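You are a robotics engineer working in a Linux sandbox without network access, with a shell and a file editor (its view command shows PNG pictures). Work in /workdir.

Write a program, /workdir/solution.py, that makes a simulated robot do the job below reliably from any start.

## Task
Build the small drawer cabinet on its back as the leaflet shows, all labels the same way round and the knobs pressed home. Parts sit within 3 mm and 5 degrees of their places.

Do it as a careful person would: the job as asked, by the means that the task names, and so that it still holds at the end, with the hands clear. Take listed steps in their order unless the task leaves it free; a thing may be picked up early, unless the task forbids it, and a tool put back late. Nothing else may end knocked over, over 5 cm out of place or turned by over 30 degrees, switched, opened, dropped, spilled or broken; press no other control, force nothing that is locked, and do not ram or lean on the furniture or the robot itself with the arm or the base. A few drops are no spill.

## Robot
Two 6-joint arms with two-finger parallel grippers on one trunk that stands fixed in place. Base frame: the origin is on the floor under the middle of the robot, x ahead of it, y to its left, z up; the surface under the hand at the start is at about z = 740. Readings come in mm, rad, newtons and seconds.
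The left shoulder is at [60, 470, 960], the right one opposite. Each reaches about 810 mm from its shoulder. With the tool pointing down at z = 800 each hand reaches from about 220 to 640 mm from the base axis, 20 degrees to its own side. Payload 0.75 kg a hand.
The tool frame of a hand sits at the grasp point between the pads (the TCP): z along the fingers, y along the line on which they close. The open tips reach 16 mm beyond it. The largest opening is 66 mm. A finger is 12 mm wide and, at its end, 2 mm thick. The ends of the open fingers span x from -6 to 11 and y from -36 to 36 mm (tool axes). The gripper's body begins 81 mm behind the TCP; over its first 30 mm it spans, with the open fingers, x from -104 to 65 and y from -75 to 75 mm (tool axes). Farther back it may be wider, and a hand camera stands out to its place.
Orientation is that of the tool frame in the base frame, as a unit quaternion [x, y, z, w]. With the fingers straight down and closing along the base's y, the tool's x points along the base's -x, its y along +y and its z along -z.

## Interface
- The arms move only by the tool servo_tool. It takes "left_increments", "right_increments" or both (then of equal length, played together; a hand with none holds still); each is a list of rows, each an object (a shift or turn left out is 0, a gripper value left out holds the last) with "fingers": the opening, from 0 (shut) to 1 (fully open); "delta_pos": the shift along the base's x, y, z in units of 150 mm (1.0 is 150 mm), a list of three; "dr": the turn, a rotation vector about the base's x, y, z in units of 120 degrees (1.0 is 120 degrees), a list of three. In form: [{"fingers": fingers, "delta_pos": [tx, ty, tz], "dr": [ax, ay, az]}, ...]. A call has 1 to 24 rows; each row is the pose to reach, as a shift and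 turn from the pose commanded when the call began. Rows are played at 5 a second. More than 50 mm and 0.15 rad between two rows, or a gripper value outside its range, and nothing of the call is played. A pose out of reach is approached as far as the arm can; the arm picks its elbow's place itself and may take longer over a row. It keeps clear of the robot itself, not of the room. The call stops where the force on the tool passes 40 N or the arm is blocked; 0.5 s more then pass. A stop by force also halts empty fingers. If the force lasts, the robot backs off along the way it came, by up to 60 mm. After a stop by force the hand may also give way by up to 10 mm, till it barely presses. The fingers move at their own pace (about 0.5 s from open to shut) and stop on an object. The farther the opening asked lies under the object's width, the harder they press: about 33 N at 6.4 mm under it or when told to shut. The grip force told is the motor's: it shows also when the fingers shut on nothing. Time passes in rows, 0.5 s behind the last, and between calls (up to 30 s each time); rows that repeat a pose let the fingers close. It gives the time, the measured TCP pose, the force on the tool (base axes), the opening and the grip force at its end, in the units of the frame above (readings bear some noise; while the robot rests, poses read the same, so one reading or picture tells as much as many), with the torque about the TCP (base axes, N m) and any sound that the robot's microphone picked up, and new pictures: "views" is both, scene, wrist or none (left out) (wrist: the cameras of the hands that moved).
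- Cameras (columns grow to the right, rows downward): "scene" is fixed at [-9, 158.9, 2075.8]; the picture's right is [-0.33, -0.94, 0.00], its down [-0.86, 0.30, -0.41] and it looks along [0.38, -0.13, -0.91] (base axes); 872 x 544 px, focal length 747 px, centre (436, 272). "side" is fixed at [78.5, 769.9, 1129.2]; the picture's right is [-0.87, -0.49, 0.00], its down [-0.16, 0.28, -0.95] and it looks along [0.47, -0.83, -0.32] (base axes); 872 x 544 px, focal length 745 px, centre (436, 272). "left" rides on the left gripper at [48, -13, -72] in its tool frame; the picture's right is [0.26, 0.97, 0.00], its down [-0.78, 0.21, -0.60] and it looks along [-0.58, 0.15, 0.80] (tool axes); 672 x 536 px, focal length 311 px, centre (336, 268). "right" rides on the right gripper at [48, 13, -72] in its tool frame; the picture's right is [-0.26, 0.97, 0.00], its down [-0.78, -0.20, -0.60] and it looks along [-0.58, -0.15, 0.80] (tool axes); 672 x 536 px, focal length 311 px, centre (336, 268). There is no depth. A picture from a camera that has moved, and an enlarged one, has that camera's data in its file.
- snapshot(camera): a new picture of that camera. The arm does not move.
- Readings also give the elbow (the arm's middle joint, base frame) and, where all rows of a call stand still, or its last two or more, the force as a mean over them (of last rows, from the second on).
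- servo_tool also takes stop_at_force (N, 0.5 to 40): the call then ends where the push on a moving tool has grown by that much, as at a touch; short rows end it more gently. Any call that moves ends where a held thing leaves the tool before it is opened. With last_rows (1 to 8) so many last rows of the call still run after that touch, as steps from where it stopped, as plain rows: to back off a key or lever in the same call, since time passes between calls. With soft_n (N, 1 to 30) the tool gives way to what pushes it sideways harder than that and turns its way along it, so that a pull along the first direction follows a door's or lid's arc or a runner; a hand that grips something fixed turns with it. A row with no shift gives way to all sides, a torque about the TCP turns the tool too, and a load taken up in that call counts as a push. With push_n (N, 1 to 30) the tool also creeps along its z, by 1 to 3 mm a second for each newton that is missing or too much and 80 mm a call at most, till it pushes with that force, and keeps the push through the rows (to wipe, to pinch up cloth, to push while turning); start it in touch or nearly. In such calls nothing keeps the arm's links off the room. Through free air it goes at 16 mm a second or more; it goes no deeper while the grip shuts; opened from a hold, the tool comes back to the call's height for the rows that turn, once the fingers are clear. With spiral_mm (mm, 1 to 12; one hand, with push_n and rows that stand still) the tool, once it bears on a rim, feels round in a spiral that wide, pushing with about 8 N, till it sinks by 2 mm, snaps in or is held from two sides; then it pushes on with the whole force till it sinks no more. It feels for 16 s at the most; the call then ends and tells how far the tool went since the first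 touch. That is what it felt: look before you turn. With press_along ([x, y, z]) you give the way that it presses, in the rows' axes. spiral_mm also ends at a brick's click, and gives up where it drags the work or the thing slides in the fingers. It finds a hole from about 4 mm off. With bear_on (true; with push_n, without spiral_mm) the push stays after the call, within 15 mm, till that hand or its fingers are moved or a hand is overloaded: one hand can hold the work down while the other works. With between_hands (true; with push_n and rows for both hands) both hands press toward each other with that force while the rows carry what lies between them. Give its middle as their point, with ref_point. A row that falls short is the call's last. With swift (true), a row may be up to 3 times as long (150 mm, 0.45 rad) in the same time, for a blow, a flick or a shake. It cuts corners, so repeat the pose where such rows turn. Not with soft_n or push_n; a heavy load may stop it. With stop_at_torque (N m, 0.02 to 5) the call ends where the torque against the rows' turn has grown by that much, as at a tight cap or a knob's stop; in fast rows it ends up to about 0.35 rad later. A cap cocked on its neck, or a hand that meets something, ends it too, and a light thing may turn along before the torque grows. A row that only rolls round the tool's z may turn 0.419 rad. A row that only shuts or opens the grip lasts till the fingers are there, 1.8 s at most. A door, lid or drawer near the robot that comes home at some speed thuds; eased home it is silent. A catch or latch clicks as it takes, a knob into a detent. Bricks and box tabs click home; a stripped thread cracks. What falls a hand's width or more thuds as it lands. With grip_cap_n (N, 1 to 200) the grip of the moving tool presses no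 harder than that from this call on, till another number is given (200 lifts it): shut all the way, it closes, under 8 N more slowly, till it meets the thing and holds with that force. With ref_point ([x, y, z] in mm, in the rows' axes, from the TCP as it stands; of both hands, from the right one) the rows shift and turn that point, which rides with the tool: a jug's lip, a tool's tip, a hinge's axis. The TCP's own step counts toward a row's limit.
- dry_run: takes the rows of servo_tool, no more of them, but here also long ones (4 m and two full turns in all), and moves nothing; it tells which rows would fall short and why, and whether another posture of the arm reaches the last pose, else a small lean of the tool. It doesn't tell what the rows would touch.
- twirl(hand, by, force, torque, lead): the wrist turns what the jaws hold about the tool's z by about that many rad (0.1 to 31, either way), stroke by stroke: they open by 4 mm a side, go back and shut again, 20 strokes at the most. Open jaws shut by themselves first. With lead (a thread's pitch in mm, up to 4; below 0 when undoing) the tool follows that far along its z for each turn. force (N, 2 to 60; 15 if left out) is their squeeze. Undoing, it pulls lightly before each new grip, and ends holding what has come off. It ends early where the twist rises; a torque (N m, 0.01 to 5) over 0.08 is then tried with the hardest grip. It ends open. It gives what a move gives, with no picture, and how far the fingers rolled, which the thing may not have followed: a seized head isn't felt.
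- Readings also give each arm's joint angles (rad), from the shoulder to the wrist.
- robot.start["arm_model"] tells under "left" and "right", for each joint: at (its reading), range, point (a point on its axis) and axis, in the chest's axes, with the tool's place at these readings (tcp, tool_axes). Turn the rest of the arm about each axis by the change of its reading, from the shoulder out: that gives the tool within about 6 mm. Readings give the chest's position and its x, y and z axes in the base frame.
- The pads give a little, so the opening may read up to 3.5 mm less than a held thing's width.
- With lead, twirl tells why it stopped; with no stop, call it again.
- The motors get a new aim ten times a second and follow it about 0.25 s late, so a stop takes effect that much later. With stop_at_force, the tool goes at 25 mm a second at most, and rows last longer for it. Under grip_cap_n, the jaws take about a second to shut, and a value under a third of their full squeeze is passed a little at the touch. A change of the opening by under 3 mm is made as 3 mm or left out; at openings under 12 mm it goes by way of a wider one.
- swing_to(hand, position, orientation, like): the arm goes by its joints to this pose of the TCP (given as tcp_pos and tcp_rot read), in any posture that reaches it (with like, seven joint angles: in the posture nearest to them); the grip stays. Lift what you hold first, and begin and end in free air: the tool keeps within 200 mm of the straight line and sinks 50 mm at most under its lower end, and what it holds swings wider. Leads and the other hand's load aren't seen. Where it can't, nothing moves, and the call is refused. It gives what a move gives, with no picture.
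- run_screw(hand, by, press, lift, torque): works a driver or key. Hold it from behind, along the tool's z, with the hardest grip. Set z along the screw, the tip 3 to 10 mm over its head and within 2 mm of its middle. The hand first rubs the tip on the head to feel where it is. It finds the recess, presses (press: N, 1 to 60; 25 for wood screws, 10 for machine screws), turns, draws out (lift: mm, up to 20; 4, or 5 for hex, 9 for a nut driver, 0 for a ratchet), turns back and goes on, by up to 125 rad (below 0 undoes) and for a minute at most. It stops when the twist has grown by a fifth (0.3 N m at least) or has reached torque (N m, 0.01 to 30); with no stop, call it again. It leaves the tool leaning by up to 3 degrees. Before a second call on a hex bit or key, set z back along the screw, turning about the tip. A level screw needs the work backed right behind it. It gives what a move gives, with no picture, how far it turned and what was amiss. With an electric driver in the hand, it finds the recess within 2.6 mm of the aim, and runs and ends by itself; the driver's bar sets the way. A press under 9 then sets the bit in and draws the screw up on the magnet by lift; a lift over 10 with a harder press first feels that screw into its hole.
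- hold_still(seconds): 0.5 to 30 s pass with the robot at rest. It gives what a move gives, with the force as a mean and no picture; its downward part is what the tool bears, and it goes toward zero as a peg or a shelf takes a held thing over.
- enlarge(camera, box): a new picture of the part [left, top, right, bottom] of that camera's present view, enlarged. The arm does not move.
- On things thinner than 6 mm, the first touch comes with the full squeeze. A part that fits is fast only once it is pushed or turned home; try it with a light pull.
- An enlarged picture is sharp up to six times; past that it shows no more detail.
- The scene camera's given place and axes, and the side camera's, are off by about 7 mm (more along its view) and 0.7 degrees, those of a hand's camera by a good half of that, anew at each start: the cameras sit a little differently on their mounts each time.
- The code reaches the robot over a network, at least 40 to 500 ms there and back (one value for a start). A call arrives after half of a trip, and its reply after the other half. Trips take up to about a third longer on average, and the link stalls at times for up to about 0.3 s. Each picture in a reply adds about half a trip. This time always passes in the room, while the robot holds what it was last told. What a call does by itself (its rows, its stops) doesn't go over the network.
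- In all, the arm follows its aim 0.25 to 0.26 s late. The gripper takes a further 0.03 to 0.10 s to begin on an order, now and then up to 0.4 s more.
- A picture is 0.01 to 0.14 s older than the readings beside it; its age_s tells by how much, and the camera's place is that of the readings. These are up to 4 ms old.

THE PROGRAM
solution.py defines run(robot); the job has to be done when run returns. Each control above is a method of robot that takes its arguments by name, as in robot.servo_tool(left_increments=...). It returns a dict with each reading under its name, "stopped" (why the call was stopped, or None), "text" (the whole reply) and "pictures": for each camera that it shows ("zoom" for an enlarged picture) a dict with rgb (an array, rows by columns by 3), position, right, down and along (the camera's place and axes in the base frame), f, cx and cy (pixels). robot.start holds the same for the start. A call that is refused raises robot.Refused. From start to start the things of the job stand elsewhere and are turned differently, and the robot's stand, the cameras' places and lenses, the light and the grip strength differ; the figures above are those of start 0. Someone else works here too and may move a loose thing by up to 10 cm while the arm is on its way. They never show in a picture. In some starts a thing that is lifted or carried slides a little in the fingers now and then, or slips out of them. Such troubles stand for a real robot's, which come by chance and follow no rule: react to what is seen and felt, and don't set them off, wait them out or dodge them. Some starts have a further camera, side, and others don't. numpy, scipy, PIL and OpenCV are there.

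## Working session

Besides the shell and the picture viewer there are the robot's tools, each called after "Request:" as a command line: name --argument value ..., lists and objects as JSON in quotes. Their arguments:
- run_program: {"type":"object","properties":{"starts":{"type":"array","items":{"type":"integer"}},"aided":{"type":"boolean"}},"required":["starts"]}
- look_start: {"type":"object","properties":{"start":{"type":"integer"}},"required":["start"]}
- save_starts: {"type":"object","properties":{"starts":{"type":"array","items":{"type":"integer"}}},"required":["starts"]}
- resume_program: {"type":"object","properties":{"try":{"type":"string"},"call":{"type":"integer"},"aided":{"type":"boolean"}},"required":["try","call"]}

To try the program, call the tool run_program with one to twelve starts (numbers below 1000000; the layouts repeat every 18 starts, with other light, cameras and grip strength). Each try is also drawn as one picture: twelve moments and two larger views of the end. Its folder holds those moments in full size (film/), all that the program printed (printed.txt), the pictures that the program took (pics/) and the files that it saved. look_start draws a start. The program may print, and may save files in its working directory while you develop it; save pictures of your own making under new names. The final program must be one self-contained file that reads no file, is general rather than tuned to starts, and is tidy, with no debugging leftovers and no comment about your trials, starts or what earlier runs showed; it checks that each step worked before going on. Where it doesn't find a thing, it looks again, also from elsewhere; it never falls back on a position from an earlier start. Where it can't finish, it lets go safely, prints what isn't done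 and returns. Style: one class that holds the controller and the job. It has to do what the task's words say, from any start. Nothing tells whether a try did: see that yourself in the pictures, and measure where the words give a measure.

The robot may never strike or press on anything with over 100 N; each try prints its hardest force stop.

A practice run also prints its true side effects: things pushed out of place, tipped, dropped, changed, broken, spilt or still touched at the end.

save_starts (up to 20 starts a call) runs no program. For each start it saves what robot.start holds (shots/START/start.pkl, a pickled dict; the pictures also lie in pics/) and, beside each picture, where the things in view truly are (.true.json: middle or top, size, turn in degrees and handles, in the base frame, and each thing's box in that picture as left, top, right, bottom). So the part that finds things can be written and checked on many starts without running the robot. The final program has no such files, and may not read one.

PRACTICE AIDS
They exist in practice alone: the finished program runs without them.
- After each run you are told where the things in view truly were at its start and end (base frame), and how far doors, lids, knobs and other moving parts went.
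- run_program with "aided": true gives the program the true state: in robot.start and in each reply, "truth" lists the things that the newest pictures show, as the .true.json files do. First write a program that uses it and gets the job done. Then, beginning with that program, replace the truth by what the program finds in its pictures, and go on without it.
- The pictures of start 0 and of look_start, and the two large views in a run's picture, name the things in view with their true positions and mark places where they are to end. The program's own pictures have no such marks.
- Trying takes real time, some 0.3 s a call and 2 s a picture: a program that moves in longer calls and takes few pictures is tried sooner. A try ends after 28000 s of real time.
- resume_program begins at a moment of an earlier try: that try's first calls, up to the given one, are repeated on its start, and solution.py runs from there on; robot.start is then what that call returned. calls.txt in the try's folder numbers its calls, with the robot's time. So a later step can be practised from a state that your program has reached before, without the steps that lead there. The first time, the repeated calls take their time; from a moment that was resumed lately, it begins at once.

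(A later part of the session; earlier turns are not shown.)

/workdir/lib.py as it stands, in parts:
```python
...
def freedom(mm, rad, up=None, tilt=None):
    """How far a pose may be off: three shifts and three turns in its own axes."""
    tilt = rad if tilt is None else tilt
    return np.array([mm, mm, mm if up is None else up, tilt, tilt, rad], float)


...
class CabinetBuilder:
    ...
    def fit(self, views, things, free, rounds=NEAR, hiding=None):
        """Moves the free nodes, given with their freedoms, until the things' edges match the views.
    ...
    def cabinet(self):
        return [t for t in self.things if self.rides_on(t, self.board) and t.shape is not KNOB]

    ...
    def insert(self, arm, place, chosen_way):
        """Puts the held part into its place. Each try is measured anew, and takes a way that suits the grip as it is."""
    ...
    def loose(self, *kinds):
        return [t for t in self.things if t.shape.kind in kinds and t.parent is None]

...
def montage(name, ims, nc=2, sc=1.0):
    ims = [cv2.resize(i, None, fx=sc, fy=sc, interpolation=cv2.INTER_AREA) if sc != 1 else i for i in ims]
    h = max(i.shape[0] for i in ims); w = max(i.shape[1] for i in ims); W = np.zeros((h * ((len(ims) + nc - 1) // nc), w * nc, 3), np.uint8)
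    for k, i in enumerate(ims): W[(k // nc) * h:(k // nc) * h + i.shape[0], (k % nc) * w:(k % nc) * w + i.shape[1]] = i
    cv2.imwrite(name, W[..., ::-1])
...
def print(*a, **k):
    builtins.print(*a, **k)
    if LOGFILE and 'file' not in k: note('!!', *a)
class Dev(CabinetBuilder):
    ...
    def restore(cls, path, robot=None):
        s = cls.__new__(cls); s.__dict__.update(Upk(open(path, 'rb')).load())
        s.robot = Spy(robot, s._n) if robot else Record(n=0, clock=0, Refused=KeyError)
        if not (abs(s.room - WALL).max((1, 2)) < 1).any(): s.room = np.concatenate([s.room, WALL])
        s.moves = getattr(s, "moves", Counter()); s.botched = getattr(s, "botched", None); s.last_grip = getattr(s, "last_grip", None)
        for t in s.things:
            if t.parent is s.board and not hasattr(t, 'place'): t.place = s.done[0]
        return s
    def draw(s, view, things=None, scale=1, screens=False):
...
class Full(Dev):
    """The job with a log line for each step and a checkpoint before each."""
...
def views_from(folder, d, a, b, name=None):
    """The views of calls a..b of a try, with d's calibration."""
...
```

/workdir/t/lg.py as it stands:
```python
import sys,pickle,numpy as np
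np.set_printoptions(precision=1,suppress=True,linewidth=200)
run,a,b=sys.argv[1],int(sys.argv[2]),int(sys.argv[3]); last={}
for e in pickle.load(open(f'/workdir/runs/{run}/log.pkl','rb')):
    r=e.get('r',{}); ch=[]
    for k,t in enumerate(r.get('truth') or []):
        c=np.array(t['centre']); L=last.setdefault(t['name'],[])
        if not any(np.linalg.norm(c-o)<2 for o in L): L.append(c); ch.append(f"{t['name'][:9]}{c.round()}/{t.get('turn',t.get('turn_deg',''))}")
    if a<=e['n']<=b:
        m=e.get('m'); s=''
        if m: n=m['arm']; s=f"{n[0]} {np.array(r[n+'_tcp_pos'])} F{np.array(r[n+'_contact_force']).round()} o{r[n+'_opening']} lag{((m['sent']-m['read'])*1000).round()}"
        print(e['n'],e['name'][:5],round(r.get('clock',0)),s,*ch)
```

```bash
cd /workdir && python t/lg.py 051_start19 121 160 | cut -c1-230; python t/lg.py 051_start28 182 208 | cut -c1-200; cat > t/d19.py <<'E'
import sys; sys.path.insert(0,'/workdir')
from lib import *
F='runs/051_start30'; d=Full.restore(f'{F}/ck_0199.pkl'); ims=[]
t=min(d.loose('plain panel'),key=lambda t:t.local[1,3]); v=views_from(F,d,201,201)[0]
d.fit([v],[t],[(t,freedom(3,0.01,2,0.005))]); print(t.match,t.shown); ims.append(d.draw(v,[t]))
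F='runs/051_start19'; d=Full.restore(f'{F}/ck_0116.pkl')
for v in views_from(F,d,122,134):
    if v.zoom<1.1: ims.append(d.draw(v,d.cabinet())); print(v.n,v.arm.name)
montage('/tmp/m.png',ims,2)
E
python t/d19.py
```

```text
121 servo 359 l [420.7  98.4 830.8] F[-1.  1.  5.] o8.2 lag[  0.  -9.   3.  -3. -10.   5.]
122 servo 362 l [420.6  98.6 888.6] F[ 2. -1. -5.] o8.2 lag[ -1. -40. -14.   5.   1.  -3.] housed si[427. 103. 854.]/
123 servo 367  housed si[361.  67. 956.]/
124 servo 371  housed si[282.   4. 947.]/
125 servo 376 l [244.3 -47.8 866.3] F[ 0. -0.  1.] o8.2 lag[ 2. -6. -5.  6. -1. -4.] housed si[238. -47. 834.]/
126 servo 378 l [244.1 -47.5 849.9] F[ 1. -1.  1.] o8.2 lag[-1. -6. -8.  9.  1. -2.] housed si[238. -47. 818.]/
127 snaps 0 
128 servo 381 r [ 345.1 -181.3  888. ] F[-2. -2.  2.] o66.0 lag[ 1. -5. -7.  6.  3.  4.]
129 snaps 0 
130 enlar 0 
131 servo 387  housed si[237. -46. 816.]/
132 servo 392 r [ 177.5 -111.9  915.7] F[0. 1. 3.] o66.0 lag[ -1.  -4.  -1.   7.  -3. -14.]
133 snaps 0 
134 enlar 0 
135 servo 396 l [243.8 -48.2 855.3] F[ 2. -4. -6.] o8.2 lag[  0. -41. -13.   3.   6.   5.] housed si[237. -48. 823.]/
136 servo 399 l [243.9 -45.2 844.4] F[ 0. -2.  2.] o8.2 lag[ 4. -6. -6. -1. -2.  1.] housed si[238. -44. 812.]/
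137 servo 400 l [244.1 -45.2 842.7] F[-3.  6.  2.] o8.2 lag[  4.  -7. -20.   0.  -0.   5.] housed si[238. -44. 810.]/
138 servo 402 l [244.5 -47.7 845.1] F[-4.  9. -1.] o8.2 lag[  4. -11.  -9.   0.  -2.   7.] housed si[238. -47. 812.]/
139 servo 403 l [242.9 -45.  841.8] F[ 3. -9. -3.] o8.2 lag[  3. -40.  -8.  -0.   0.   7.]
140 servo 404 l [243.4 -46.4 845.2] F[-0. -1. -5.] o8.2 lag[  2. -40. -11.   1.  -3.   4.]
141 servo 408 l [244.1 -46.6 835.6] F[-0.  0.  5.] o8.2 lag[ -0.  -8.   5.   5. -12.  -2.] housed si[238. -45. 803.]/
142 servo 412 l [250.1 -41.7 832.5] F[  4. -10.  -2.] o8.2 lag[-14. -39.   1.  -7.  -3. -15.] housed si[244. -40. 800.]/
143 servo 417 l [229.6 -37.3 835.3] F[  3. -10.  -2.] o8.2 lag[ -3. -30.  -3.  -2.  -1.  -2.] housed si[233. -37. 801.]/
144 servo 420 l [228.4 -42.8 829. ] F[-3. 12.  4.] o8.2 lag[  8.   3. -20.  -7.   7.  14.] housed si[232. -40. 795.]/
145 servo 422 l [228.2 -44.2 827.9] F[-2. 11.  3.] o8.2 lag[ 10.  -3. -11.   5.  -6.   3.] housed si[232. -42. 794.]/
146 servo 424 l [224.1 -45.8 826.2] F[-2.  6.  2.] o23.1 lag[ 3. -8. -8. -0. -7.  2.] housed si[232. -41. 792.]/
147 servo 428 
148 servo 431 r [ 297.9 -402.9 1010.4] F[2. 1. 3.] o66.0 lag[-1.  0.  0.  1. -7.  0.]
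149 servo 434 l [224.5 -42.9 866.7] F[ 0. -3. -4.] o23.1 lag[ -0. -36. -16.   1.   3.   6.]
150 servo 436 l [224.9 -43.2 906.8] F[ 1. -1. -4.] o66.0 lag[  0. -38. -12.   0.   1.   1.]
151 snaps 0 
152 servo 440 l [314.3  13.5 975.1] F[ 8. -8. -1.] o66.0 lag[  1. -29.  -8.   9.  10.   2.]
153 snaps 0 
154 enlar 0 
155 servo 445 
156 servo 448 l [199.8  -4.7 947. ] F[ 2. -9. -0.] o66.0 lag[  2. -29.  -3.  -5.  -5.  -0.]
157 snaps 0 
158 enlar 0 
159 servo 454 r [ 325.1 -198.1 1030.1] F[-3. -3. -1.] o66.0 lag[  2.  -3. -15.  10.  -3.   1.]
160 snaps 0 
182 servo 468 l [503.4 117.6 826.6] F[-1.  1.  2.] o5.0 lag[ -0.  -7. -14.   6.   1. -10.] plain pan[522. 117. 793.]/
183 servo 471 l [502.3 119.3 883.6] F[ 1. -0. -6.] o5.0 lag[ -3. -37. -15.  -3.  -0.   0.] plain pan[521. 118. 850.]/
184 servo 474  plain pan[443.  61. 951.]/
185 servo 478 l [415.8 -11.7 938.4] F[ 1. -1.  2.] o5.0 lag[  1.  -9.   1.   8.  -5. -10.] plain pan[418. -37. 912.]/
186 servo 480 l [413.7 -11.4 921.9] F[-0.  0.  2.] o5.0 lag[ 1. -9.  1. 15. -9. -9.] plain pan[417. -36. 895.]/
187 snaps 0 
188 servo 484 r [ 433.8 -215.3  980.1] F[-7. -1.  1.] o65.7 lag[  0. -11.  -7.  13.  -8.  -0.]
189 snaps 0 
190 enlar 0 
191 servo 489 r [ 510.6 -128.2  910.3] F[-10.  -4.   2.] o65.7 lag[  1. -16.   3.   6.   0.  -0.] plain pan[416. -36. 893.]/
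192 snaps 0 
193 enlar 0 
194 servo 492 l [413.8 -11.7 926.7] F[ 2. -1. -5.] o5.0 lag[  2. -41. -11.  -0.  -1.   4.] plain pan[417. -36. 900.]/
195 servo 495 l [412.8 -14.7 915.6] F[ 1. -1.  3.] o5.0 lag[ 2. -9. -3.  7. -2.  2.] plain pan[416. -39. 889.]/
196 servo 496 l [411.7 -15.4 915. ] F[-5.  5. -1.] o5.0 lag[  2. -11. -14.   7.  -0.   2.]
197 servo 498 l [411.5 -15.4 896.4] F[-1.  2.  1.] o5.0 lag[ 1. -9. -3. 11. -5. -4.] plain pan[415. -40. 870.]/
198 servo 503 l [444.3 -23.7 896.6] F[-10.   9.  -1.] o5.0 lag[ -2.  -5. -24.   3.   6.   4.] housed si[402.  70. 792.]/ plain pan[439. -48. 870.]/
199 servo 508  plain pan[444. -50. 870.]/
200 servo 513  plain pan[442. -49. 872.]/
201 servo 517 
202 servo 522 l [450.7 -24.8 896.7] F[ 8. -6. -2.] o5.0 lag[  3. -49.   8.   7. -13.  -2.] plain pan[444. -48. 871.]/
203 servo 527 l [450.9 -26.5 831.4] F[-7.  7. 10.] o5.0 lag[  4.   1.   1.  -2. -11. -15.] housed si[ 331. -115.  792.]/ plain pan[445. -50. 805.]/
204 servo 531  grooved b[367. -17. 750.]/ housed si[ 331. -107.  793.]/ housed si[400.  75. 800.]/ plain pan[442. -45. 813.]/
205 servo 533  grooved b[363. -16. 746.]/ housed si[395.  77. 792.]/ plain pan[440. -43. 823.]/
206 swing 534 
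207 servo 537 l [448.7 -19.3 879.4] F[ 2. -1. -5.] o5.0 lag[ -1. -42. -21.   6.   7.   3.] plain pan[440. -42. 853.]/
208 servo 539 l [449.  -19.3 904.1] F[ 1. -1. -4.] o5.0 lag[  2. -49. -10.  -0.  -3.   5.] housed si[394.  75. 792.]/ plain pan[440. -42. 877.]/
0.5674157303370787 178
127 left
129 right
133 right
```

View /tmp/m.png

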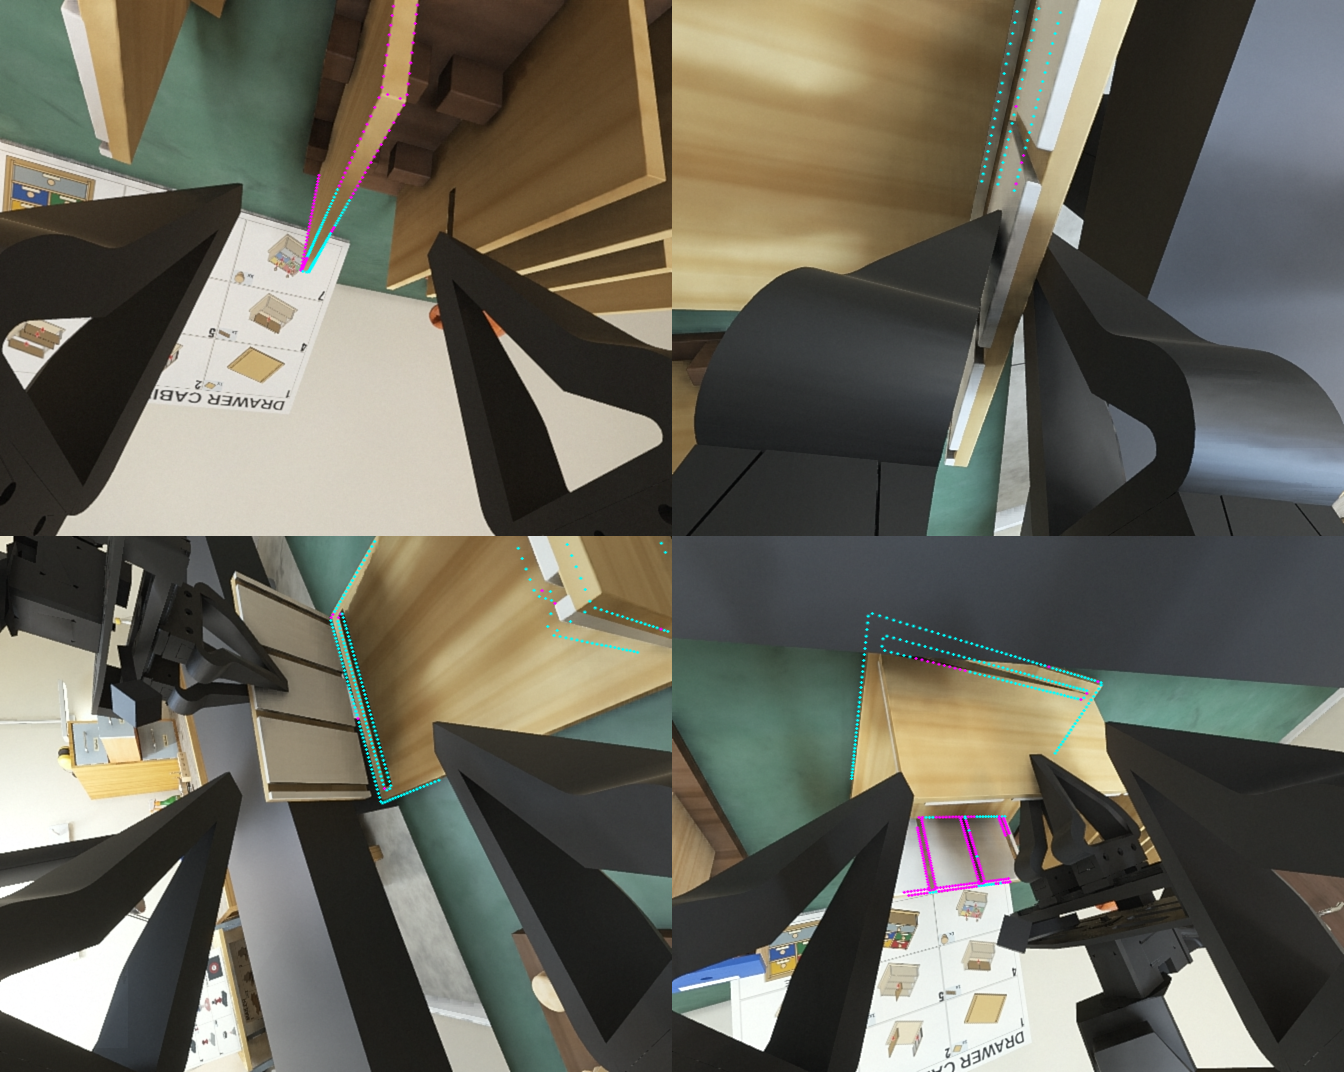

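```bash
cd /workdir && grep -h "latch_in" runs/04[0-9]*/log.txt runs/05*/log.txt | awk '{print $4}' | sort | uniq -c; grep -H "latch_in False" runs/0[345]*/log.txt; grep -h "latch_in True" runs/04[6-9]*/log.txt runs/05*/log.txt | sed 's/.*True//' | tr -d '[]' | awk '{printf "%s/%s/%s ", $2,$3,$6}'; echo; grep -h "lead_in" runs/04[0-9]*/log.txt runs/05*/log.txt | awk '{print $4}' | sort | uniq -c;  grep -H "lead_in False" runs/0[45]*/log.txt
```

```text
     15 False
     65 True
runs/039_start1/log.txt:[235 t=565]   latch_in False [-0.7 -3.8  9.2 -0.2 -0.7 -0.9]
runs/040_start10/log.txt:[332 t=857]   latch_in False [-5.5 11.3 13.3  0.9 -1.   0.4]
runs/040_start14/log.txt:[207 t=531]   latch_in False [ 0.6  4.2  9.1  0.2 -0.8  0.8]
runs/040_start14/log.txt:[230 t=590]   latch_in False [ 0.6  5.  10.   0.4 -1.   1. ]
runs/046_start11/log.txt:[173 t=508]   latch_in False [ 0.8  3.5  9.7  0.4 -0.9  0.6]
runs/046_start32/log.txt:[202 t=571]   latch_in False [-0.4  2.2  8.  -0.1 -0.9  0.9]
runs/046_start32/log.txt:[224 t=634]   latch_in False [ 0.7  4.3  9.7  0.5 -0.9  0.9]
runs/046_start7/log.txt:[196 t=533]   latch_in False [-0.8  4.   7.5  0.2 -0.7  0.9]
runs/046_start7/log.txt:[217 t=597]   latch_in False [-1.7  3.6  8.6  0.2 -0.2  1. ]
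runs/048_start18/log.txt:[207 t=544]   latch_in False [ 1.5  4.2  7.4  0.9 -0.7 -0.2]
runs/048_start25/log.txt:[292 t=777]   latch_in False [ 1.  -4.2  6.8 -0.4  0.2 -0.4]
runs/048_start27/log.txt:[176 t=465]   latch_in False [-0.1  3.9  8.5  0.4 -0.7  0.8]
runs/051_start19/log.txt:[292 t=816]   latch_in False [-0.4 -3.5  9.  -0.5 -0.5 -0.8]
runs/051_start28/log.txt:[203 t=527]   latch_in False [ 0.   2.7  9.4 -0.1 -0.8  0.7]
runs/051_start28/log.txt:[299 t=775]   latch_in False [-1.7  4.6  7.6  0.6 -0.4 -0.3]
runs/051_start28/log.txt:[322 t=836]   latch_in False [-1.6  2.7  7.1  0.4 -0.2 -0.3]
-0.4/0.6/-0.2 0.4/0.4/0.1 0.9/0.3/-0.1 0.3/1.1/-0.4 0./0.2/-0.1 1.2/-0.1/-0. 0.1/2.1/0. -0.9/2.7/0.2 -0.9/1.1/0.1 -0.4/0.6/-0.3 -0.3/0.4/0. -0.5/0.5/-0.1 0.4/0.2/-0. 0.1/1.2/0.1 -0.5/0.4/-0.2 0.8/0.2/-0.1 0.8/0.3/0.1 1.2/0.6/0.1 -0.2/2.8/-0. -1.5/0.7/0. -2.7/0.5/0.3 0.6/0.9/-0.1 0.2/1.1/-0.4 0.7/1.3/-0.1 0.1/1.3/-0.2 0.2/1.4/-0.2 -0.6/1./-0.1 -0.1/-0.1/-0.3 0.5/0.4/-0.2 0.5/0.8/0. -0.2/0./0.1 -0.1/0.2/0.2 0.3/0.3/0. -0.3/0.2/-0. -0.3/0.5/0.1 -0.6/0.8/0.1 -0.1/1.8/0.2 1.1/0.5/0.1 0.2/0.3/0. 0.5/0.3/0. -0.5/0.4/0.1 0./0.5/-0. 0.9/0.1/-0.1 -1./0.4/-0.3 -0.6/0.8/0. 0.3/0.5/-0. -0.1/0.2/0.1 0.6/0.7/-0.1 0.8/0.4/0.3 -0.5/0.1/0. -0.7/1.2/-0.1 0.4/0.3/-0.2 0.2/0.6/-0.1 
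     58 False
    189 True
runs/040_start14/log.txt:[137 t=368]   lead_in False [-0.   7.3  7.1  0.6  0.9 -0.2]
runs/040_start14/log.txt:[156 t=409]   lead_in False [ 1.2  6.   7.   0.3  0.2 -0.1]
runs/043_start14/log.txt:[588 t=1443]   lead_in False [-8.8 -3.2  5.2  0.3  0.4  1.1]
runs/043_start14/log.txt:[605 t=1487]   lead_in False [-8.5 -1.8  5.5  0.3  0.6  0.9]
runs/043_start14/log.txt:[622 t=1530]   lead_in False [-7.1 -3.2  5.4  0.3  0.3  0.6]
runs/043_start14/log.txt:[639 t=1574]   lead_in False [-8.8 -3.9  6.   0.1  0.5  1. ]
runs/043_start14/log.txt:[658 t=1621]   lead_in False [-8.3 -3.6  6.3  0.1  0.3  1.1]
runs/043_start14/log.txt:[676 t=1668]   lead_in False [-8.3 -1.9  5.9  0.6  0.6  0.8]
runs/043_start14/log.txt:[696 t=1720]   lead_in False [-6.1 -1.1  3.8  0.3  0.6  0.8]
runs/043_start14/log.txt:[757 t=1854]   lead_in False [-0.6  0.1  5.4 -0.   0.5 -0.1]
runs/043_start14/log.txt:[772 t=1896]   lead_in False [-1.  -0.3  5.5  0.3  0.4 -0.2]
runs/043_start14/log.txt:[788 t=1939]   lead_in False [-0.6 -0.1  5.7 -0.2  0.5  0.1]
runs/043_start14/log.txt:[803 t=1980]   lead_in False [-1.4  0.2  5.5  0.3  0.6  0. ]
runs/043_start14/log.txt:[818 t=2022]   lead_in False [-1.2 -0.8  5.3 -0.4  0.5  0.3]
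runs/043_start14/log.txt:[834 t=2065]   lead_in False [-1.2 -0.4  5.5 -0.4  0.7  0.1]
runs/043_start14/log.txt:[851 t=2113]   lead_in False [-1.  -0.7  5.9 -0.   0.5  0.2]
runs/043_start14/log.txt:[867 t=2156]   lead_in False [-0.5 -0.4  6.   0.5  0.5 -0.3]
runs/043_start14/log.txt:[884 t=2200]   lead_in False [-1.  -2.3  5.8 -0.5  0.8  0.4]
runs/043_start14/log.txt:[898 t=2236]   lead_in False [ -0.5  -2.   10.7 -17.9  18.5  -2.1]
runs/043_start14/log.txt:[910 t=2266]   lead_in False [ -1.1  -3.   11.  -17.9  18.8  -1.9]
runs/043_start14/log.txt:[921 t=2293]   lead_in False [ -4.   -3.5  11.2 -18.4  18.6  -2.6]
runs/043_start14/log.txt:[939 t=2342]   lead_in False [-1.6 -0.   5.5 -0.2  0.7 -0.2]
runs/043_start14/log.txt:[957 t=2387]   lead_in False [-2.  -0.7  5.8 -0.3  0.7 -0.1]
runs/043_start14/log.txt:[972 t=2428]   lead_in False [-1.7  0.2  5.8  0.   0.9 -0.2]
runs/043_start14/log.txt:[989 t=2472]   lead_in False [-1.  -0.3  5.7  0.4  0.5 -0.1]
runs/043_start14/log.txt:[1005 t=2515]   lead_in False [-1.2 -0.3  5.8  0.1  0.6  0.1]
runs/043_start14/log.txt:[1022 t=2560]   lead_in False [-0.7 -1.1  5.7 -0.2  0.3  0.1]
runs/043_start14/log.txt:[1039 t=2608]   lead_in False [-2.3 -0.3  6.2 -0.2  0.8 -0.1]
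runs/043_start14/log.txt:[1055 t=2651]   lead_in False [-1.4 -0.6  5.7 -0.5  0.5  0.3]
runs/043_start14/log.txt:[1070 t=2692]   lead_in False [-2.1  0.3  5.6  0.1  0.5 -0.2]
runs/043_start14/log.txt:[1085 t=2734]   lead_in False [-1.8 -0.3  5.7 -0.6  0.7  0. ]
runs/043_start14/log.txt:[1101 t=2778]   lead_in False [-1.7  0.4  5.9 -0.2  0.5  0.1]
runs/043_start14/log.txt:[1116 t=2819]   lead_in False [-2.3  0.3  5.9  0.   0.6  0. ]
runs/043_start14/log.txt:[1134 t=2869]   lead_in False [-1.   0.5  5.6  0.1  0.4  0. ]
runs/043_start14/log.txt:[1149 t=2910]   lead_in False [-1.1  0.3  5.8  0.   0.5 -0.1]
runs/043_start14/log.txt:[1166 t=2955]   lead_in False [-1.  -0.2  5.9 -0.3  0.5  0.1]
runs/043_start14/log.txt:[1182 t=2998]   lead_in False [-0.9 -0.1  5.7  0.1  0.3 -0.1]
runs/043_start14/log.txt:[1197 t=3040]   lead_in False [-1.8 -0.2  5.9  0.1  0.8  0.1]
runs/043_start14/log.txt:[1212 t=3081]   lead_in False [-1.7  0.3  5.5 -0.3  0.6  0.2]
runs/046_start16/log.txt:[116 t=323]   lead_in False [-7.8 -2.5 -0.2  0.1  0.6 -0.8]
runs/046_start16/log.txt:[135 t=366]   lead_in False [-7.5 -1.7 -0.4  0.3  0.1 -1.1]
runs/046_start16/log.txt:[154 t=407]   lead_in False [-9.9 -3.6  3.  -0.3  0.3 -0.5]
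runs/046_start16/log.txt:[172 t=449]   lead_in False [-8.  -5.4  3.7 -0.5  0.3 -0.6]
runs/046_start16/log.txt:[190 t=487]   lead_in False [-7.7 -6.   3.  -0.7  0.2 -0.5]
runs/046_start16/log.txt:[209 t=530]   lead_in False [-7.6 -4.7  4.2 -0.5 -0.1 -0.6]
runs/046_start16/log.txt:[231 t=581]   lead_in False [-7.9 -4.2  3.3 -0.3  0.  -0.6]
runs/046_start16/log.txt:[251 t=627]   lead_in False [-10.   -6.    4.7  -0.5   0.4  -0.7]
runs/046_start32/log.txt:[153 t=440]   lead_in False [ 0.6  7.1  6.7  0.6  0.6 -0.1]
runs/046_start7/log.txt:[781 t=1953]   lead_in False [-4.5 -6.9 87.6 -0.5  1.   0.3]
runs/046_start7/log.txt:[836 t=2074]   lead_in False [ 3.5  0.7  4.6  0.3 -0.2 -0.3]
runs/046_start7/log.txt:[931 t=2277]   lead_in False [-2.2 -0.6  5.3  0.3 -0.   0.3]
runs/046_start7/log.txt:[953 t=2330]   lead_in False [-2.  -2.4  4.5  0.1  0.2  0.4]
runs/047_start32/log.txt:[404 t=1097]   lead_in False [-4.4 -6.3 38.1 -0.6  0.7  0.2]
runs/048_start25/log.txt:[614 t=1538]   lead_in False [-0.9  2.9  6.3 -0.4  0.5  0.1]
runs/048_start27/log.txt:[573 t=1381]   lead_in False [ 1.   4.8  5.8 -0.2 -0.3  0.3]
runs/048_start29/log.txt:[698 t=1587]   lead_in False [-0.8  2.6  5.9 -0.2 -0.  -0.4]
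runs/051_start28/log.txt:[773 t=1821]   lead_in False [-1.8  2.   5.9 -0.2  0.2 -0.2]
runs/051_start30/log.txt:[161 t=470]   lead_in False [ 0.3  5.   7.8  0.4  0.7 -0.2]
```

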